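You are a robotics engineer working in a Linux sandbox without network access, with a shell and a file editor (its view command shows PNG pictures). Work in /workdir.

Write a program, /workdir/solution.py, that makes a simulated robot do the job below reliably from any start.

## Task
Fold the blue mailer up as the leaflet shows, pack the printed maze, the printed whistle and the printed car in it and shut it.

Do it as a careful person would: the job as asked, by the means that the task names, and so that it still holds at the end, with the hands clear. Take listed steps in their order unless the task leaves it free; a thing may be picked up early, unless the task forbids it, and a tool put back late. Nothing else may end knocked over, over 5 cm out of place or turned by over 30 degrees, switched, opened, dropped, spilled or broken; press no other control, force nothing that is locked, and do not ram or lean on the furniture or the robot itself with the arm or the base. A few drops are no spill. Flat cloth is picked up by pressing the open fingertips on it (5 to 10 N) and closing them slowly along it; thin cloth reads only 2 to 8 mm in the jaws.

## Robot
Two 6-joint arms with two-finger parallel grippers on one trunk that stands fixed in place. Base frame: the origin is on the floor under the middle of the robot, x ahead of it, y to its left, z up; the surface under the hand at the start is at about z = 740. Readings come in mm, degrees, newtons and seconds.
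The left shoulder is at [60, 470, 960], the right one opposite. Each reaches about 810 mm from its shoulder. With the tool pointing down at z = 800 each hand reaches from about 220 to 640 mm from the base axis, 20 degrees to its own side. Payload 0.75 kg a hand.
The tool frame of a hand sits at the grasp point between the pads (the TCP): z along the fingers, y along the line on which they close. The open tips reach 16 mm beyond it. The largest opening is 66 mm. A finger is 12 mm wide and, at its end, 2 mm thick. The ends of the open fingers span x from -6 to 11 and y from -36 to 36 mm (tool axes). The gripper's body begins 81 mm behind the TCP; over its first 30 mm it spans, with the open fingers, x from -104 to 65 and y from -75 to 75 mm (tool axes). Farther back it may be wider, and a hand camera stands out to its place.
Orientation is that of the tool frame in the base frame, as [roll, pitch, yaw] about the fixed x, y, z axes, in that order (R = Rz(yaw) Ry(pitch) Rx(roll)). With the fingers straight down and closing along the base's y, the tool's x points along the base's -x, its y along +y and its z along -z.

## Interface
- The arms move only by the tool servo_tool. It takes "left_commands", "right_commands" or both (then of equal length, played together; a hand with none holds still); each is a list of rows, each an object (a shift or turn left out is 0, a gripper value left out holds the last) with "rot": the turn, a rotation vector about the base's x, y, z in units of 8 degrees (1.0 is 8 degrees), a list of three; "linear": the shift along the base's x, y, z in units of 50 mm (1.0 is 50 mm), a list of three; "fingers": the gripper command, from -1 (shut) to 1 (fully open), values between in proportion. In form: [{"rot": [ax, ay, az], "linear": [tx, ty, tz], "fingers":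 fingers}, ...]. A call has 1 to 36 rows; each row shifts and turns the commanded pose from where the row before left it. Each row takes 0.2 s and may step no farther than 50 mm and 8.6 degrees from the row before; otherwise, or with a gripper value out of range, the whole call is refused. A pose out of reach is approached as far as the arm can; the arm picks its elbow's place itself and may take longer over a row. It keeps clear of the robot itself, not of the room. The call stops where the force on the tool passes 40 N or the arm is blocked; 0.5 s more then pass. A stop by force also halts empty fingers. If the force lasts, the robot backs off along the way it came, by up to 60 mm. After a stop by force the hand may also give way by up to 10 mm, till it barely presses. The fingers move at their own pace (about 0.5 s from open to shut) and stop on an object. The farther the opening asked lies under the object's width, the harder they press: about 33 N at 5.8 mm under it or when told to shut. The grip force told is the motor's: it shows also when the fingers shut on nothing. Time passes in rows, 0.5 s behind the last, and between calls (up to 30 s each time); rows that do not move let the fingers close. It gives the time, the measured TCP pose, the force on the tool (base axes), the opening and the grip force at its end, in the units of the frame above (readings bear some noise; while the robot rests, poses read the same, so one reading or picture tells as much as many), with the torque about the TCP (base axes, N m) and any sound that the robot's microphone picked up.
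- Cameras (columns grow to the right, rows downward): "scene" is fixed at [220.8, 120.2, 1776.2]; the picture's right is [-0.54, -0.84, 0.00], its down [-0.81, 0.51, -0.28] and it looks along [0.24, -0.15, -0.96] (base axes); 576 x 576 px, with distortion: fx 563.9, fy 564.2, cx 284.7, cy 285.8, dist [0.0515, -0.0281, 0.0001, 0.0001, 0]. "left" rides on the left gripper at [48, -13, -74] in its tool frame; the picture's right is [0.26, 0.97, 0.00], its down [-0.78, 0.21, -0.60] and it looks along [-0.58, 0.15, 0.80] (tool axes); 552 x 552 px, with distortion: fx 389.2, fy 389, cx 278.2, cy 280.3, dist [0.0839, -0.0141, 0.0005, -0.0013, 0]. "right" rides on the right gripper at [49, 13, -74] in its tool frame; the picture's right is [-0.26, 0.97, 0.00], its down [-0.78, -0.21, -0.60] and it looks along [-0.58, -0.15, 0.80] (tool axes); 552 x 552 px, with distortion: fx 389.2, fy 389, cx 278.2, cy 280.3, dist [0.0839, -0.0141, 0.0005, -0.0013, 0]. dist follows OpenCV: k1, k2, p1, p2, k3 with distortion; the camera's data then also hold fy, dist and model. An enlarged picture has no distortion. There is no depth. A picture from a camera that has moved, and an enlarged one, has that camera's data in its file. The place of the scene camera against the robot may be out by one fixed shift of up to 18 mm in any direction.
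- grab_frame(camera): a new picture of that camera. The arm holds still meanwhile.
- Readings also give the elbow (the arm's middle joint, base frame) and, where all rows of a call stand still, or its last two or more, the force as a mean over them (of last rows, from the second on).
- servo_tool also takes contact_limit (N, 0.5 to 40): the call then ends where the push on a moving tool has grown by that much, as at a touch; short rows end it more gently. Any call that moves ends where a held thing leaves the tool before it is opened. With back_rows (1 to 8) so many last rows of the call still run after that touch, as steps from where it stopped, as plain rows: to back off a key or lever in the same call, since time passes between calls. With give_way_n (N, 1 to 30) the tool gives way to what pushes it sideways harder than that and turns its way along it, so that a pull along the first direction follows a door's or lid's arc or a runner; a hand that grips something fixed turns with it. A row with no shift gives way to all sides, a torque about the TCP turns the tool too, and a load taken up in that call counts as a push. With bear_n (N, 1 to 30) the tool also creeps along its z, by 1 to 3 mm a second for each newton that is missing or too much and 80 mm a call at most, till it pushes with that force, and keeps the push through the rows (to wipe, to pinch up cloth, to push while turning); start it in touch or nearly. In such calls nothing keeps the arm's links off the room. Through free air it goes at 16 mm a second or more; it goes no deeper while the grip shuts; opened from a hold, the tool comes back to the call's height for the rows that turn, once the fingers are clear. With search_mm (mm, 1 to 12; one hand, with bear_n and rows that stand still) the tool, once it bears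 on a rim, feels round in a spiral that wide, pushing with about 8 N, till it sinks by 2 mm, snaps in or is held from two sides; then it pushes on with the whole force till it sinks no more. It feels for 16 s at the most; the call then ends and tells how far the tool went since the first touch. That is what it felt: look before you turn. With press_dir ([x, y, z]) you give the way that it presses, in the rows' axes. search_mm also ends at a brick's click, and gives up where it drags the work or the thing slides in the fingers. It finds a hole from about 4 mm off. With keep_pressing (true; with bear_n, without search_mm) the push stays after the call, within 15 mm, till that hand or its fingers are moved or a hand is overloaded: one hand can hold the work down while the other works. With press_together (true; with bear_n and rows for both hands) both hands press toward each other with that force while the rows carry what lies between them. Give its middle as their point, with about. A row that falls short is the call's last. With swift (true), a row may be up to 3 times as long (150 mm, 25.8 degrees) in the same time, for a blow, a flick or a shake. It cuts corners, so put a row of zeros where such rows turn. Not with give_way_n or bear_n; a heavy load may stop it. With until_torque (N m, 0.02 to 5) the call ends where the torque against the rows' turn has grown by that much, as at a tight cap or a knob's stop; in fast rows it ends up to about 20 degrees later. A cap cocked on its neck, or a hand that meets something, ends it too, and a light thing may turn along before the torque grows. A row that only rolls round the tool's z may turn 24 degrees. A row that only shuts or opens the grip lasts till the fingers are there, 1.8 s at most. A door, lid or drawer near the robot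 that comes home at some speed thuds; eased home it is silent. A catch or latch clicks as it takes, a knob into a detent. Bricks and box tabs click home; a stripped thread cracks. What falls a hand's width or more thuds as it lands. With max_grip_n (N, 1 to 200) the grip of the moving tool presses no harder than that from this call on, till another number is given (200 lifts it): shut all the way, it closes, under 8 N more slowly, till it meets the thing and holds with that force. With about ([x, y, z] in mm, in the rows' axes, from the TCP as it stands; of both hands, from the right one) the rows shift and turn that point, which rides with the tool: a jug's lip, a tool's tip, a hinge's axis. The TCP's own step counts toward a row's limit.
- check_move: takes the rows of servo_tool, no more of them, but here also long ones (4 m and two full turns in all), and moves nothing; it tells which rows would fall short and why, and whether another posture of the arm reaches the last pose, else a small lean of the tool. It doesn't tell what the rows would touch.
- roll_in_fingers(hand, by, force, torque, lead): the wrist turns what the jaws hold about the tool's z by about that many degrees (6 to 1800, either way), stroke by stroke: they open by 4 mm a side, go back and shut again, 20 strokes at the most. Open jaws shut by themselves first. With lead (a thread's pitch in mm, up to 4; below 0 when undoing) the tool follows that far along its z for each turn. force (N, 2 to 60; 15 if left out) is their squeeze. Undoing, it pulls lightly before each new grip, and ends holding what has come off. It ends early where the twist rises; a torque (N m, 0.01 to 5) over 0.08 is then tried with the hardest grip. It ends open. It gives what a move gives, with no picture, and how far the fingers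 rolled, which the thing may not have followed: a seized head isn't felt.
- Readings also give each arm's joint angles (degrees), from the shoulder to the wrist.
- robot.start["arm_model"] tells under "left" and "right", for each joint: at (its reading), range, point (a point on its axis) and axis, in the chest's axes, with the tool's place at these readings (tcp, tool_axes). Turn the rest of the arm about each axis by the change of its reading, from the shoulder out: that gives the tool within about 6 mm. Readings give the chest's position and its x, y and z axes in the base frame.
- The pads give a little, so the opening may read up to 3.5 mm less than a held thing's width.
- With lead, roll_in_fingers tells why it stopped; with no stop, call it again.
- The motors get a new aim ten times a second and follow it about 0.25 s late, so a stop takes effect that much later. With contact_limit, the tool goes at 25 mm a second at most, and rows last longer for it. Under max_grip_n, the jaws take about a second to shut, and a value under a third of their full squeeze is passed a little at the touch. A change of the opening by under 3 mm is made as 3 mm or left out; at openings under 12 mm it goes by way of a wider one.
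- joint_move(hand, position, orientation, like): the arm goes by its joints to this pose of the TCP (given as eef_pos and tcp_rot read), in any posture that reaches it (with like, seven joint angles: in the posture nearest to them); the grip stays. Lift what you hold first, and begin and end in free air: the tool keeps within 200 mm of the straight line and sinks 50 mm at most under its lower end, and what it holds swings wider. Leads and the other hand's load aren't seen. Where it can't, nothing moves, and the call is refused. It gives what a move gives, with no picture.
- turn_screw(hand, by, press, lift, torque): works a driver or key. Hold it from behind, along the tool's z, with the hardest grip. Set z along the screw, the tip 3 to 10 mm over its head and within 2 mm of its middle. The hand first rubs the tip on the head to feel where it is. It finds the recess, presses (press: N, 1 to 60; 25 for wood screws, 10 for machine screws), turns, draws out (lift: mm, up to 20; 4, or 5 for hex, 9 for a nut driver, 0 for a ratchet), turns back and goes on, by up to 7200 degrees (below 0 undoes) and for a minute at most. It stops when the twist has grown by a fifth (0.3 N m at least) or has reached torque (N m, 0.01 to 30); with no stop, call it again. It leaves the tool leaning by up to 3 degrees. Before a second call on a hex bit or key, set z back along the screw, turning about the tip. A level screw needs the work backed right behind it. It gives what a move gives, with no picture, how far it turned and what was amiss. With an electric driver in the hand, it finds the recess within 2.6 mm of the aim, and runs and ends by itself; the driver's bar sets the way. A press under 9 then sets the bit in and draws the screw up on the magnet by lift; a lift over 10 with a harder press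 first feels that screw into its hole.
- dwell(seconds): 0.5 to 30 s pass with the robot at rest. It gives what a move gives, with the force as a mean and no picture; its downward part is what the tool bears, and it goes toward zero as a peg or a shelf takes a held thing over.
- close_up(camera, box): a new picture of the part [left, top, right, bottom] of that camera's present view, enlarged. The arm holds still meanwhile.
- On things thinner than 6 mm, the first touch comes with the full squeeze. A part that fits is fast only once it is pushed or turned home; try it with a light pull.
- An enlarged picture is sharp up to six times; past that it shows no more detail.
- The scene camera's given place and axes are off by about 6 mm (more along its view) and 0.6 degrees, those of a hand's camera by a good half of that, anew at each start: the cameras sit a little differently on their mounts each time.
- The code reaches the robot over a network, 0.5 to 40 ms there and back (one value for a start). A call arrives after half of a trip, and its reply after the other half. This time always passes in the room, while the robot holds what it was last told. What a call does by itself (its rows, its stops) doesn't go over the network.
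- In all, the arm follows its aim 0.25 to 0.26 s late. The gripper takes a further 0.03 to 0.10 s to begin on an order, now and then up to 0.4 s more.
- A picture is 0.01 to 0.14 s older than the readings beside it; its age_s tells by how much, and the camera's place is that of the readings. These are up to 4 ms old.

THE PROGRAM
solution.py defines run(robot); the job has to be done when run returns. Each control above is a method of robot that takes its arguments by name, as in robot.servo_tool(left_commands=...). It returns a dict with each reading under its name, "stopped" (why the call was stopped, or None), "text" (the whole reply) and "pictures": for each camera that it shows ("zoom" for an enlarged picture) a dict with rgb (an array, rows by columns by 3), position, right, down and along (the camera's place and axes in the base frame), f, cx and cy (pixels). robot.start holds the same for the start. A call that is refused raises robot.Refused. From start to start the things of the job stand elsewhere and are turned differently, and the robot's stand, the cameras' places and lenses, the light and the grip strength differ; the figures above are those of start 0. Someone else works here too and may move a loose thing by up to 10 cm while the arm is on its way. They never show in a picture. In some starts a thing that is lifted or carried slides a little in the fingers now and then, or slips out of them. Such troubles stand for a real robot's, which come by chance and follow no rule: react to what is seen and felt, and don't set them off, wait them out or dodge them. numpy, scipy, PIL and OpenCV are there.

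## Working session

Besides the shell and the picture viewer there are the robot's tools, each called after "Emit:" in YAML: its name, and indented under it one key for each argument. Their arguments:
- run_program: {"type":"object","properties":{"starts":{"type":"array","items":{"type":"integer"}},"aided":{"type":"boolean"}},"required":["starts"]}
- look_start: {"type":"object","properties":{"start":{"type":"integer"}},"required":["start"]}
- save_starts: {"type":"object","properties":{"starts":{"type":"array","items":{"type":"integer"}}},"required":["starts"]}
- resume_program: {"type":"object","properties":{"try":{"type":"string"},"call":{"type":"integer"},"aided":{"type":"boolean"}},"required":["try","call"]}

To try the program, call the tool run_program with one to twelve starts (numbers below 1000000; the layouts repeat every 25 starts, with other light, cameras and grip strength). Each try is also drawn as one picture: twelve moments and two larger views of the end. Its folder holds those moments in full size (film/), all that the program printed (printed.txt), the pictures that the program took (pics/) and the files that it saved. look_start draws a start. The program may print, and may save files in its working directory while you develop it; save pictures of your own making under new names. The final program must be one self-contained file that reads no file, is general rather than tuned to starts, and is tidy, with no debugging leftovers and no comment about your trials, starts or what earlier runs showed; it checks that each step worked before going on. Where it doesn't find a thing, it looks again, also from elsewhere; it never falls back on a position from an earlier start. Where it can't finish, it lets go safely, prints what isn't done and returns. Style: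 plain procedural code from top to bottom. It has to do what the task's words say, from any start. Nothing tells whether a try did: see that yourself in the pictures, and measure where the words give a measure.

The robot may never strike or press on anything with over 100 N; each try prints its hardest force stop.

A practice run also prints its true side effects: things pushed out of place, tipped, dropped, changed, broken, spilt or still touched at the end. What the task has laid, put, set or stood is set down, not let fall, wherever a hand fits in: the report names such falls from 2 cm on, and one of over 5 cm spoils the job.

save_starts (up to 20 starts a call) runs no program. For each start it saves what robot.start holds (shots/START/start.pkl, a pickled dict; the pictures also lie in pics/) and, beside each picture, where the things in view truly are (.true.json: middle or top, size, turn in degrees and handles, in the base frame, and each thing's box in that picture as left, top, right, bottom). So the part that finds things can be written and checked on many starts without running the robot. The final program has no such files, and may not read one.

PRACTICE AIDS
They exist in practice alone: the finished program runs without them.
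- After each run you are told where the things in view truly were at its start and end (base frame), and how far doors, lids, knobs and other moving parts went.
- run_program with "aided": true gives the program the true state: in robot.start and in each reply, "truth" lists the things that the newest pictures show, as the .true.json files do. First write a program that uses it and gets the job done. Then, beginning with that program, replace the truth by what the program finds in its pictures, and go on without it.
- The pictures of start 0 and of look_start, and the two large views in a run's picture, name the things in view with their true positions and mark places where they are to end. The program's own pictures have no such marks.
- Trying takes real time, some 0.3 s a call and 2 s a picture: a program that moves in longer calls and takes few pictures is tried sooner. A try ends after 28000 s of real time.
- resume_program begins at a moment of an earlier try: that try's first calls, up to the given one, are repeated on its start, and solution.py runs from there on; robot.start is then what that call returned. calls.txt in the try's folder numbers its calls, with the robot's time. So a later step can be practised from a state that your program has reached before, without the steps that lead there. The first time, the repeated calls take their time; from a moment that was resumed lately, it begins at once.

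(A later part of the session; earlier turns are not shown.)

View /workdir/view/a.png

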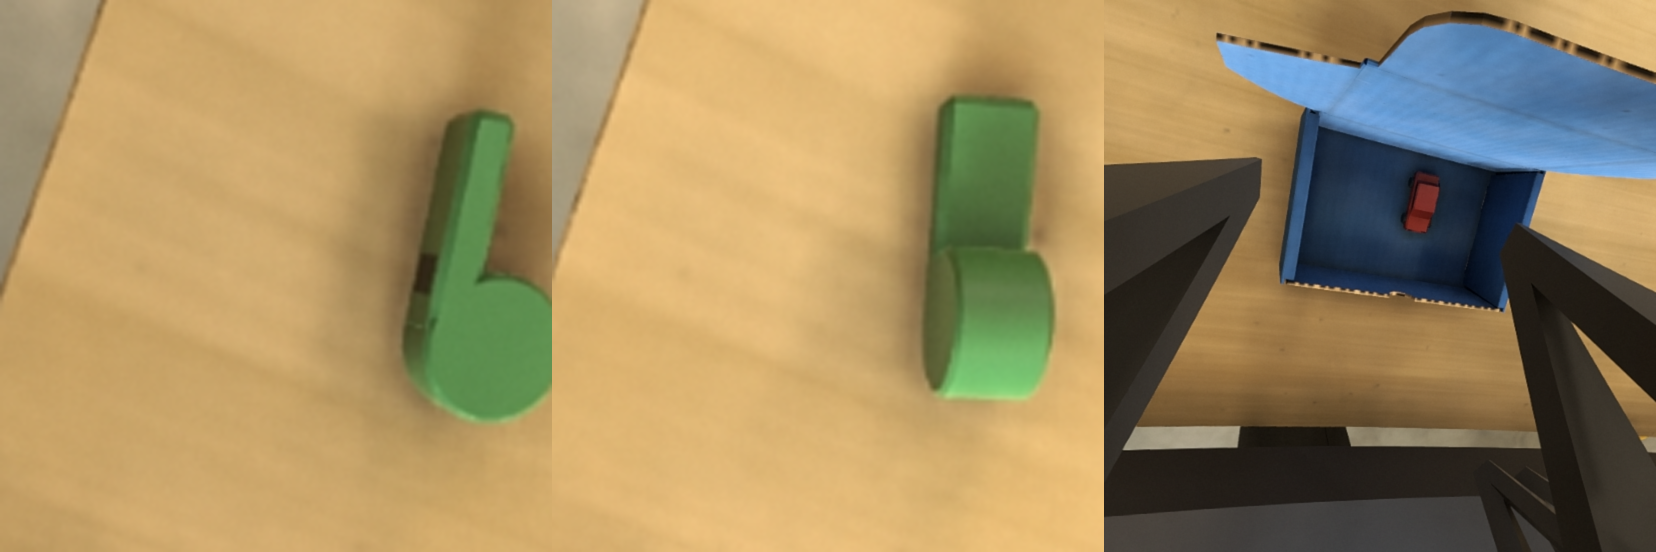

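```bash
cd /workdir && wc -l src/* && cat b.sh o.sh
```

```text
  226 src/1_model.py
  316 src/2_motion.py
  386 src/3_vision.py
  475 src/4_fold.py
  193 src/5_toys.py
  172 src/6_main.py
   88 src/harness.py
 1856 total
#!/bin/bash
# b.sh FIRST[:CALL] LAST [RESUME_RUN] [extra.py]: dev build;  b.sh final: final build
cd /workdir; cat src/[1-6]_*.py > solution.py
[ "$1" = final ] && exit
cat src/harness.py $4 >> solution.py; r=$(ls -d runs/${3:-none}* 2>/dev/null | head -1); r=${r#runs/}
f=$1; [[ $f == *:* ]] && f="'$f'"
echo "RANGE=($f,$2);RESUME='$r'" >> solution.py; python3 -m pyflakes solution.py 2>/dev/null | head
[ -n "$r" ] && python3 -c "import pickle;print('$r',{k:v[0] for k,v in pickle.load(open('runs/$r/snaps.pkl','rb')).items() if isinstance(k,int)})"
python3 -c "import solution"
#!/bin/bash
# o.sh [N]: out.txt of the last N runs
cd /workdir; for d in $(ls -d runs/*|tail -${1:-1}); do echo "## $d"; cat $d/out.txt; done; date
```

```bash
cd /workdir && cat src/1_model.py src/2_motion.py
```

```text
"""Fold the blue mailer as the leaflet shows, pack the three printed toys in it and shut it.

Units are mm, degrees and newtons. Poses are 4x4 matrices; a hand's pose is that of the point
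midway between its fingertips. The box frame lies on the table under the middle of the mailer's
floor, with u toward the lid and v to the left. A hand's own coordinates (u, w, z) mirror v so
that w points to that hand's side.
"""
import re
from types import SimpleNamespace

import cv2
import numpy as np
from numpy.linalg import inv, norm
from scipy.ndimage import map_coordinates
from scipy.optimize import least_squares
from scipy.spatial import cKDTree
from scipy.spatial.transform import Rotation

S = SimpleNamespace()  # all that is known about the robot and the job; run() fills it
U, V, Z = np.eye(3)
SIDE = {'left': 1, 'right': -1}
OTHER = {'left': 'right', 'right': 'left'}
TABLE = 740.0
CARD = 3.0
OPEN = 66.0


class Setback(Exception):
    """A move could not be made; the step may be tried again."""


class GiveUp(Exception):
    """The job cannot go on."""


# ---------------------------------------------------------------- geometry

def sin(angle):
    return np.sin(np.radians(angle))


def cos(angle):
    return np.cos(np.radians(angle))


def bearing(vector):
    return np.degrees(np.arctan2(vector[1], vector[0]))


def unit(vector):
    return np.asarray(vector, float) / (norm(vector, axis=-1, keepdims=True) + 1e-12)


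def turn(vector):
    """Rotation matrix of a rotation vector in degrees."""
    return cv2.Rodrigues(np.radians(np.asarray(vector, float)))[0]


def turn_vector(matrix):
    return Rotation.from_matrix(matrix).as_rotvec(degrees=True)


def axes(z, x):
    """Orientation with the given z axis and its x axis as near to x as can be."""
    z = unit(z)
    x = unit(x - z * np.dot(x, z))
    return np.stack([x, np.cross(z, x), z], 1)


def pose(rotation, position):
    matrix = np.eye(4)
    matrix[:3, :3], matrix[:3, 3] = rotation, position
    return matrix


def shift(vector):
    return pose(np.eye(3), vector)


def flat_pose(x, y, yaw, z=TABLE):
    return pose(turn(yaw * Z), [x, y, z])


def small_pose(values):
    return pose(turn(values[3:6]), values[:3])


def apply(frame, points):
    return np.asarray(points, float) @ frame[:3, :3].T + frame[:3, 3]


def up(frame, height):
    return shift(height * Z) @ frame


def back(frame, distance):
    return frame @ shift(-distance * Z)


def gap(a, b):
    """Distance and angle between two poses."""
    cosine = (np.sum(a[:3, :3] * b[:3, :3]) - 1) / 2
    return norm(a[:3, 3] - b[:3, 3]), np.degrees(np.arccos(np.clip(cosine, -1, 1)))


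def blend(a, b, share):
    rotation = turn(share * turn_vector(b[:3, :3] @ a[:3, :3].T)) @ a[:3, :3]
    return pose(rotation, a[:3, 3] + share * (b[:3, 3] - a[:3, 3]))


def sweep(start, end, step):
    """Values after start up to end, no more than step apart."""
    return np.linspace(start, end, int(abs(end - start) / step) + 2)[1:]


# ---------------------------------------------------------------- the mailer as hinged panels

WALL_U, WALL_W, HEIGHT = 59.0, 93.2, 65.0  # hinges of the walls, and their height
EAR_W, WING_W, LID_U, TUCK_U = 89.8, 82.2, 124.0, 238.6
EAR = [(62.2, 89.8), (62.2, 141.5), (66, 145.5), (106.5, 145.5), (120.5, 120.5), (122.8, 89.8)]
WING = [(126.7, 82.2), (128.5, 90), (139, 109), (149, 120), (166, 132), (176, 138.7), (213.5, 138.7), (233, 82.2)]
SLOT = [(19.4, 84.6), (44.3, 84.6), (44.3, 89.5), (19.4, 89.5)]


def ring(corners, flip_u=1, flip_v=1):
    """Mirrored polygon, counter-clockwise."""
    corners = np.array(corners, float) * [flip_u, flip_v]
    return corners if cv2.contourArea(corners.astype(np.float32), True) > 0 else corners[::-1]


def both_halves(half):
    return ring(half + [(u, -v) for u, v in half[::-1]])


def list_panels():
    """name: (parent, point on the hinge, hinge axis, outline in the flat blank)"""
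    panels = {
        'floor': (None, None, None, both_halves([(-59, 93.2), (59, 93.2)])),
        'front': ('floor', -WALL_U * U, V,
                  both_halves([(-59, 89.8), (-124, 89.8), (-124, 11), (-116.2, 7.8), (-113, 1)])),
        'back': ('floor', WALL_U * U, -V, both_halves([(59, 89.8), (124, 89.8)])),
        'lid': ('back', LID_U * U, -V, both_halves([(124, 82.2), (238.6, 82.2)])),
        'tuck': ('lid', TUCK_U * U, -V, both_halves([(238.6, 78), (277, 78), (288, 75), (296, 67), (299, 56)])),
    }
    for side, s in SIDE.items():
        for name, parent, hinge, outline, flip_u in (
                ('outer', 'floor', WALL_W, [(-60.6, 93.2), (60.6, 93.2), (60.6, 158.4), (-60.6, 158.4)], 1),
                ('top', side + ' outer', 158.4, [(-56.6, 158.4), (56.6, 158.4), (56.6, 164.9), (-56.6, 164.9)], 1),
                ('inner', side + ' top', 164.9, [(-56.5, 164.9), (56.5, 164.9), (53.5, 229.3), (-53.5, 229.3)], 1),
                ('front ear', 'front', EAR_W, EAR, -1), ('back ear', 'back', EAR_W, EAR, 1),
                ('wing', 'lid', WING_W, WING, 1)):
            panels[side + ' ' + name] = (parent, s * hinge * V, s * U, ring(outline, flip_u, s))
    return panels


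PANELS = list_panels()
NAMES = list(PANELS)
SLOTS = [ring(SLOT, a, b)[::-1] for a in (1, -1) for b in (1, -1)]
MAP_ORIGIN = np.array([130, 240])


def draw_blank():
    """Number of the panel at each half millimetre of the flat blank; -1 beside it."""
    picture = np.full((960, 870), -1, np.int16)
    for number, outline in [(k, PANELS[name][3]) for k, name in enumerate(NAMES)] + [(-1, slot) for slot in SLOTS]:
        cv2.fillPoly(picture, [np.round((outline + MAP_ORIGIN) * 2).astype(np.int32)], number)
    return picture


BLANK = draw_blank()


def panel_at(points):
    cells = np.clip((points[..., :2] + MAP_ORIGIN) * 2 + 0.5, 0, [869, 959]).astype(int)
    return BLANK[cells[..., 1], cells[..., 0]]


def sample_outlines():
    """Points along all panel edges: their panel, place, outward normal and whether the edge is a cut."""
    rows = []
    for number, name in enumerate(NAMES):
        for outline in [PANELS[name][3]] + (SLOTS if name == 'floor' else []):
            for a, b in zip(outline, np.roll(outline, -1, 0)):
                count, along = int(norm(b - a) / 5), unit(b - a)
                rows += [[number, *(a + (i + 0.5) / count * (b - a)), 0, along[1], -along[0], 0] for i in range(count)]
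    rows = np.array(rows)
    points, normals = rows[:, 1:4], rows[:, 4:]
    return rows[:, 0].astype(int), points, normals, panel_at(points + normals) < 0


EDGE_PANEL, EDGE_POINT, EDGE_NORMAL, EDGE_CUT = sample_outlines()


def panel_frames(box, angles):
    """For each panel, the pose that takes it from the flat blank to where it is."""
    frames = {'floor': up(box, CARD / 2)}
    for name in NAMES[1:]:
        parent, point, axis, _ = PANELS[name]
        rotation = turn(axis * angles[name])
        frames[name] = frames[parent] @ pose(rotation, point - rotation @ point)
    return np.array(list(frames.values()))


def panel_frame(name, changes=None):
    """A panel's pose in the box frame, with some fold angles changed."""
    return panel_frames(np.eye(4), {**S.angles, **(changes or {})})[NAMES.index(name)]


def carried_by(name):
    """The panel and all that hang on it."""
    return [name] + [n for child in NAMES if PANELS[child][0] == name for n in carried_by(child)]


def card_cloud():
    """Points all over the mailer as it stands."""
    grid = np.mgrid[-124:300:4, -230:231:4, 0:1].reshape(3, -1).T
    grid = grid[panel_at(grid) >= 0]
    points, owner = np.r_[grid, EDGE_POINT], np.r_[panel_at(grid), EDGE_PANEL]
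    return place_points(panel_frames(S.box, S.angles), owner, points)


def place_points(frames, owner, points, directions=False):
    turned = np.einsum('nij,nj->ni', frames[owner, :3, :3], points)
    return turned if directions else turned + frames[owner, :3, 3]


# ---------------------------------------------------------------- arms

UPPER_ARM, ELBOW_BEND, FOREARM, WRIST_TO_TIP, TCP_TO_TIP = 305.94, 11.31, 300.0, 216.0, 16.0
JOINT_LOW = np.array([-175, -104, 2, -175, 12, -175])  # the wrist stays bent one way, clear of its singularity
JOINT_HIGH = np.array([175, 70, 178, 175, 126, 175])
JOINT_PLAY = np.array([0.2, 0.62, 0.38, 0.2, 0.3, 0.27])  # degrees by which friction holds an unloaded joint back
JOINT_SAG = np.array([0, 0.18, 0.08, 0.55, 0, 0])  # degrees for each N m of the arm's weight
JOINT_STIFFNESS = np.array([1.9, 4.2, 4.0, 0.6, 1.3, 0.3])  # N m for each degree


def shoulder(hand):
    return np.array([60, 470.0 * SIDE[hand], 960])


def chain(hand, q):
    """Pose of the fingertips, and the points and axes of the six joints."""
    s, base = SIDE[hand], shoulder(hand)
    waist = turn(-s * q[0] * Z)
    elbow = base + UPPER_ARM * (waist @ turn((q[1] + ELBOW_BEND) * V))[:, 2]
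    forearm = waist @ turn((q[1] + q[2]) * V)
    wrist = elbow + FOREARM * forearm[:, 2]
    rolled = forearm @ turn(-s * q[3] * Z)
    tool = rolled @ turn(q[4] * V) @ turn(-s * q[5] * Z)
    return (pose(tool, wrist + WRIST_TO_TIP * tool[:, 2]), np.array([base, base, elbow, wrist, wrist, wrist]),
            np.array([-s * Z, waist[:, 1], waist[:, 1], -s * forearm[:, 2], rolled[:, 1], -s * tool[:, 2]]))


def forward(hand, q):
    return chain(hand, q)[0]


def inverse(hand, tips):
    """Joint angles for a pose of the fingertips, or for the nearest that the arm stretches to."""
    s = SIDE[hand]
    wrist = tips[:3, 3] - WRIST_TO_TIP * tips[:3, 2] - shoulder(hand)
    reach = np.clip(norm(wrist), 20, UPPER_ARM + FOREARM - 0.5)
    at_shoulder = np.degrees(np.arccos((UPPER_ARM ** 2 + reach ** 2 - FOREARM ** 2) / (2 * UPPER_ARM * reach)))
    at_wrist = np.degrees(np.arccos((FOREARM ** 2 + reach ** 2 - UPPER_ARM ** 2) / (2 * FOREARM * reach)))
    slope = bearing([wrist[2], norm(wrist[:2])])
    rest = (turn(bearing(wrist) * Z) @ turn((slope + at_wrist) * V)).T @ tips[:3, :3]
    return np.array([-s * bearing(wrist), slope - at_shoulder - ELBOW_BEND, at_wrist + at_shoulder + ELBOW_BEND,
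                     -s * bearing(rest[:2, 2]), bearing([rest[2, 2], norm(rest[:2, 2])]),
                     -s * bearing([-rest[2, 0], rest[2, 1]])])


def reachable(hand, tips, margin=0):
    q = inverse(hand, tips)
    stretch = norm(tips[:3, 3] - WRIST_TO_TIP * tips[:3, 2] - shoulder(hand))
    return (stretch < UPPER_ARM + FOREARM - 0.5 - margin
            and (q > JOINT_LOW + margin).all() and (q < JOINT_HIGH - margin).all())


def give(hand, q, push):
    """How far each joint yields to the arm's weight and to pushing with the fingertips."""
    tips, points, spin = chain(hand, q)
    weight = np.cross(spin, apply(tips, -106 * Z) - points)[:, 2]
    weight[1] += np.cross(spin[1], points[2] + points[3] / 2 - 1.5 * points[1])[2]
    weight[2] += np.cross(spin[2], (points[3] - points[2]) / 2)[2]
    return (JOINT_SAG * 8.83 * weight + np.cross(spin, tips[:3, 3] - points) @ push / JOINT_STIFFNESS) / 1000


def read_pose(hand):
    rotation = Rotation.from_euler('xyz', S.reading[hand + '_tcp_rot'], degrees=True).as_matrix()
    return back(pose(rotation, S.reading[hand + '_eef_pos']), -TCP_TO_TIP)


def true_pose(hand):
    return forward(hand, inverse(hand, read_pose(hand)) + S.offsets[hand])


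def opening(hand):
    return S.reading[hand + '_width']


def call(control, **arguments):
    try:
        reply = getattr(S.robot, control)(**arguments)
    except S.robot.Refused as refusal:
        raise Setback(str(refusal))
    if 'left_eef_pos' in reply:
        S.reading = {key: value for key, value in reply.items() if key != 'pictures'}
    S.clicks += str(reply.get('heard', '')).count('click')
    return reply


def dwell(seconds):
    call('dwell', seconds=seconds)


def jump(hand, tips):
    """Go by the robot's own planner; this also makes the commanded pose known."""
    q = inverse(hand, tips) - S.offsets[hand]
    tcp = back(forward(hand, q), TCP_TO_TIP)
    call('joint_move', hand=hand, position=tcp[:3, 3].tolist(), like=np.insert(q, 2, 0).tolist(),
         orientation=Rotation.from_matrix(tcp[:3, :3]).as_euler('xyz', degrees=True).tolist())
    S.command[hand], S.goal[hand], S.drift[hand], S.trail[hand] = tcp, true_pose(hand), np.zeros(6), []
    S.unsure.discard(hand)


def straight_way(start, stops, step):
    way = []
    for stop in stops:
        distance, angle = gap(start, stop)
        count = max(1, int(np.ceil(max(distance / step, angle / 6) - 1e-3)))
        way += [blend(start, stop, (i + 1) / count) for i in range(count)]
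        start = stop
    return way


def joint_way(hand, start, stops):
    way, q = [], inverse(hand, start)
    for stop in stops:
        change = inverse(hand, stop) - q
        poses = [forward(hand, q + share * change) for share in np.linspace(0, 1, 9)]
        distance, angle = 8 * np.max([gap(a, b) for a, b in zip(poses, poses[1:])], 0)
        count = int(max(distance / 35, angle / 7, abs(change).max() / 10)) + 1
        way += [forward(hand, q + (i + 1) / count * change) for i in range(count)]
        q = q + change
    return way


def servo_rows(hand, way, widths, push):
    """Rows that make the soft arm follow the way; each aims ahead by what the joints will yield."""
    rows, q = [], inverse(hand, S.goal[hand])
    for tips, width in zip(way, widths):
        q, before = inverse(hand, tips), q
        S.drift[hand] = np.clip(S.drift[hand] + (q - before) / 0.08, -1, 1)
        S.push[hand] = push(tips) if callable(push) else push
        friction = (JOINT_PLAY + 0.45 * abs(give(hand, q, 0 * Z))) * S.drift[hand]
        aim = q - S.offsets[hand] + friction + give(hand, q, S.push[hand])
        last, command = S.command[hand], back(forward(hand, aim), TCP_TO_TIP)
        distance, angle = gap(last, command)
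        command = blend(last, command, 1 / max(1, distance / 49, angle / 8.4))
        rows.append({'linear': ((command[:3, 3] - last[:3, 3]) / 50).tolist(),
                     'rot': (turn_vector(command[:3, :3] @ last[:3, :3].T) / 8).tolist()})
        if width is not None:
            rows[-1]['fingers'] = float(2 * width / OPEN - 1)
        S.command[hand], S.goal[hand] = command, tips
        S.trail[hand].append(tips)
    return rows


def play(ways, jaws=None, pushes=None, **options):
    """Run one pose a row with one hand or both. jaws: the opening, one for all rows or one for each."""
    for hand, way in ways.items():
        if not all(reachable(hand, tips) for tips in way):
            raise Setback('out of reach')
    count, pushes = max(len(way) for way in ways.values()), dict(pushes or {})
    ways = {hand: way + way[-1:] * (count - len(way)) for hand, way in ways.items()}
    widths = jaws if isinstance(jaws, list) else [jaws] * count
    working, first = list(ways), 0
    while first < count:
        part = slice(first, first + 36)
        rows = {hand + '_commands': servo_rows(hand, way[part], widths[part] if hand in working else [None] * 36,
                                               pushes.get(hand, 0 * Z)) for hand, way in ways.items()}
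        stopped = call('servo_tool', **rows, **options)['stopped']
        if not stopped:
            first += 36
            continue
        for hand in SIDE:  # a stop drops the commands of both hands
            q = inverse(hand, read_pose(hand))
            S.command[hand] = back(forward(hand, q + 0.75 * give(hand, q, 0 * Z)), TCP_TO_TIP)
            S.unsure.add(hand)
        row = re.search(r'row (\d+).*left the tool', stopped)
        if not row:
            S.goal = {hand: true_pose(hand) for hand in SIDE}
            raise Setback(stopped)
        first = min(first + int(row.group(1)), count - 1)  # card slipping between the fingers is no reason to halt
        for hand in set(SIDE) - set(ways):
            ways[hand], pushes[hand] = [S.goal[hand]] * count, S.push.get(hand, 0 * Z)


def go(hand, stops, step=15, jaws=None, push=0 * Z, **options):
    """Move through the stops on straight lines, step mm a row."""
    play({hand: straight_way(S.goal[hand], stops, step)}, jaws, {hand: push}, **options)


def stay(hand, rows=2, **options):
    go(hand, [S.goal[hand]] * rows, **options)


def held_back(hand, direction):
    """How far the hand has stayed behind its goal along a direction, as when it touches something."""
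    return (S.goal[hand][:3, 3] - true_pose(hand)[:3, 3]) @ direction


# ---------------------------------------------------------------- free ways

def loft(sections, step):
    """Surface points of a body given by sections (distance behind the fingertips, x from, x to, y from, y to)."""
    points = []
    for a, b in zip(sections, sections[1:]):
        layers = np.linspace(a, b, int((b[0] - a[0]) / step) + 2)
        for number, (depth, x0, x1, y0, y1) in enumerate(layers):
            points += [(x, y, -depth) for x in np.linspace(x0, x1, int((x1 - x0) / step) + 2)
                       for y in np.linspace(y0, y1, int((y1 - y0) / step) + 2)
                       if number in (0, len(layers) - 1) or x in (x0, x1) or y in (y0, y1)]
    return np.array(points)


def block(near, far, *section):
    return loft([(near, *section), (far, *section)], 10)


FINGER = loft([(0, -5, 6, 0, 2), (50, -24, 15, 5, 24), (72, -32, 25, 7, 26.5), (90, -25, 20, 5, 27)], 6)
HAND_BODY = np.r_[block(90, 118, -22, 18, -77, 77), block(118, 216, -30, 28, -32, 32),
                  block(110, 157, -120, -65, -25, 25), block(118, 150, -65, -22, -20, 20)]
HAND_CAMERA = np.r_[block(84, 110, 37, 61, -12, 12), block(98, 108, 18, 37, -4, 4)]
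TUBE = np.array([(30 * cos(a), 30 * sin(a), length) for a in range(0, 360, 36) for length in range(-25, 300, 20)])
CLUTTER_TOP = TABLE + 22
TRUNK_FRONT, TRUNK_MIDDLE, TRUNK_HALF = 175, 860, 30
LEAFLET_X = 615


def arm_cloud(hand, tips, width):
    """Points all over a hand and its forearm; without the fingers if width is None."""
    finger = FINGER[:0] if width is None else FINGER + width / 2 * V
    points = chain(hand, inverse(hand, tips))[1]
    return np.r_[apply(tips, np.r_[finger, finger * [1, -1, 1], HAND_BODY, HAND_CAMERA - 13 * SIDE[hand] * V]),
                 apply(pose(axes(points[2] - points[3], V + Z), points[3]), TUBE)]


def obstacles(hand):
    other = OTHER[hand]
    return cKDTree(np.r_[card_cloud(), arm_cloud(other, S.goal[other], opening(other))])


def clearance(hand, tips, width, tree, far=0):
    """Room between the arm and the mailer, the other arm, the trunk, the leaflet and the things on the table.

    far: the x of a toy that the hand is after; the table is known to be free that far out.
    """
    if not reachable(hand, tips):
        return -100
    points = arm_cloud(hand, tips, width)
    x, z = points[:, 0], points[:, 2]
    trunk = np.hypot(np.maximum(x - TRUNK_FRONT, 0), np.maximum(abs(z - TRUNK_MIDDLE) - TRUNK_HALF, 0))
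    leaflet = max(LEAFLET_X, far + 40) - x + (z - TABLE) / 5
    return min(tree.query(points, distance_upper_bound=40)[0].min(), trunk.min(), leaflet.min(), z.min() - CLUTTER_TOP, 40)


DETOURS = [(0, 0, 0), (0, 60, 40), (-50, 60, 60), (0, 130, 70), (-50, 140, 100), (0, 200, 100), (-100, 260, 60)]


def fly(hand, target, jaws=None, far=0):
    """Go through free air, by a detour to the hand's own side if need be."""
    tree, start = obstacles(hand), S.goal[hand]
    width = max(opening(hand), jaws or 0)
    wanted = min(24, *(clearance(hand, tips, width, tree, far) - 2 for tips in (start, target)))
    detours = [shift(np.multiply(detour, [1, SIDE[hand], 1])) for detour in DETOURS]
    best, best_way = min(5, max(wanted - 4, -10)), None
    for i, j in sorted(np.ndindex(len(detours), len(detours)), key=sum):
        stops = [detours[i] @ start] * (i > 0) + [detours[j] @ target] * (j > 0) + [target]
        if not all(reachable(hand, stop) for stop in stops):
            continue
        way, room = joint_way(hand, start, stops), 40
        for tips in way:
            room = min(room, clearance(hand, tips, width, tree, far))
            if room <= best:
                break
        if room > best:
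            best, best_way = room, way
            if room >= wanted:
                break
    if best_way is None:
        raise Setback('no free way')
    play({hand: best_way}, jaws)
    S.trail[hand] = [target]


def tilt(hand, out, near, yaw):
    """Orientation of a hand that leans to its own side by out and toward the robot by near.

    At yaw 0 its camera faces the robot, at 90 its own side, at 180 the far side of the table.
    """
    s = SIDE[hand]
    return turn([-s * out, -near, 0]) @ axes(-Z, np.array([cos(yaw), -s * sin(yaw), 0]))


def at(hand, place, leaning):
    """Pose from a hand's own box coordinates (u, w, z) and its (out, near, yaw)."""
    return S.box @ pose(tilt(hand, *leaning), np.multiply(place, [1, SIDE[hand], 1]))


def finger_at(tips, side, width=OPEN):
    """The pose that puts the finger on the given side of the hand where the middle of the tips was."""
    return tips @ shift(-np.sign(tips[:3, 1] @ side) * width / 2 * V)


def rest_pose(hand):
    return pose(tilt(hand, 0, 0, 180), [360, 340 * SIDE[hand], 930])


def fly_out(hand, target, jaws=None):
    """Fly to a pose well clear of everything; there the commanded pose is made known again if a stop has lost it."""
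    fly(hand, target, jaws)
    if hand in S.unsure:
        jump(hand, target)


def park(hand):
    if gap(S.goal[hand], rest_pose(hand))[0] > 40 or hand in S.unsure:
        fly_out(hand, rest_pose(hand))


def retreat(hand):
    """Leave the work back along the way that led into it."""
    trail, S.trail[hand] = S.trail[hand], []
    if len(trail) > 1:
        nearest = int(np.argmin([sum(gap(S.goal[hand], tips)) for tips in trail]))
        go(hand, trail[nearest::-1], 20)
    S.trail[hand] = []
    if S.holder == hand:
        S.holder = None
```

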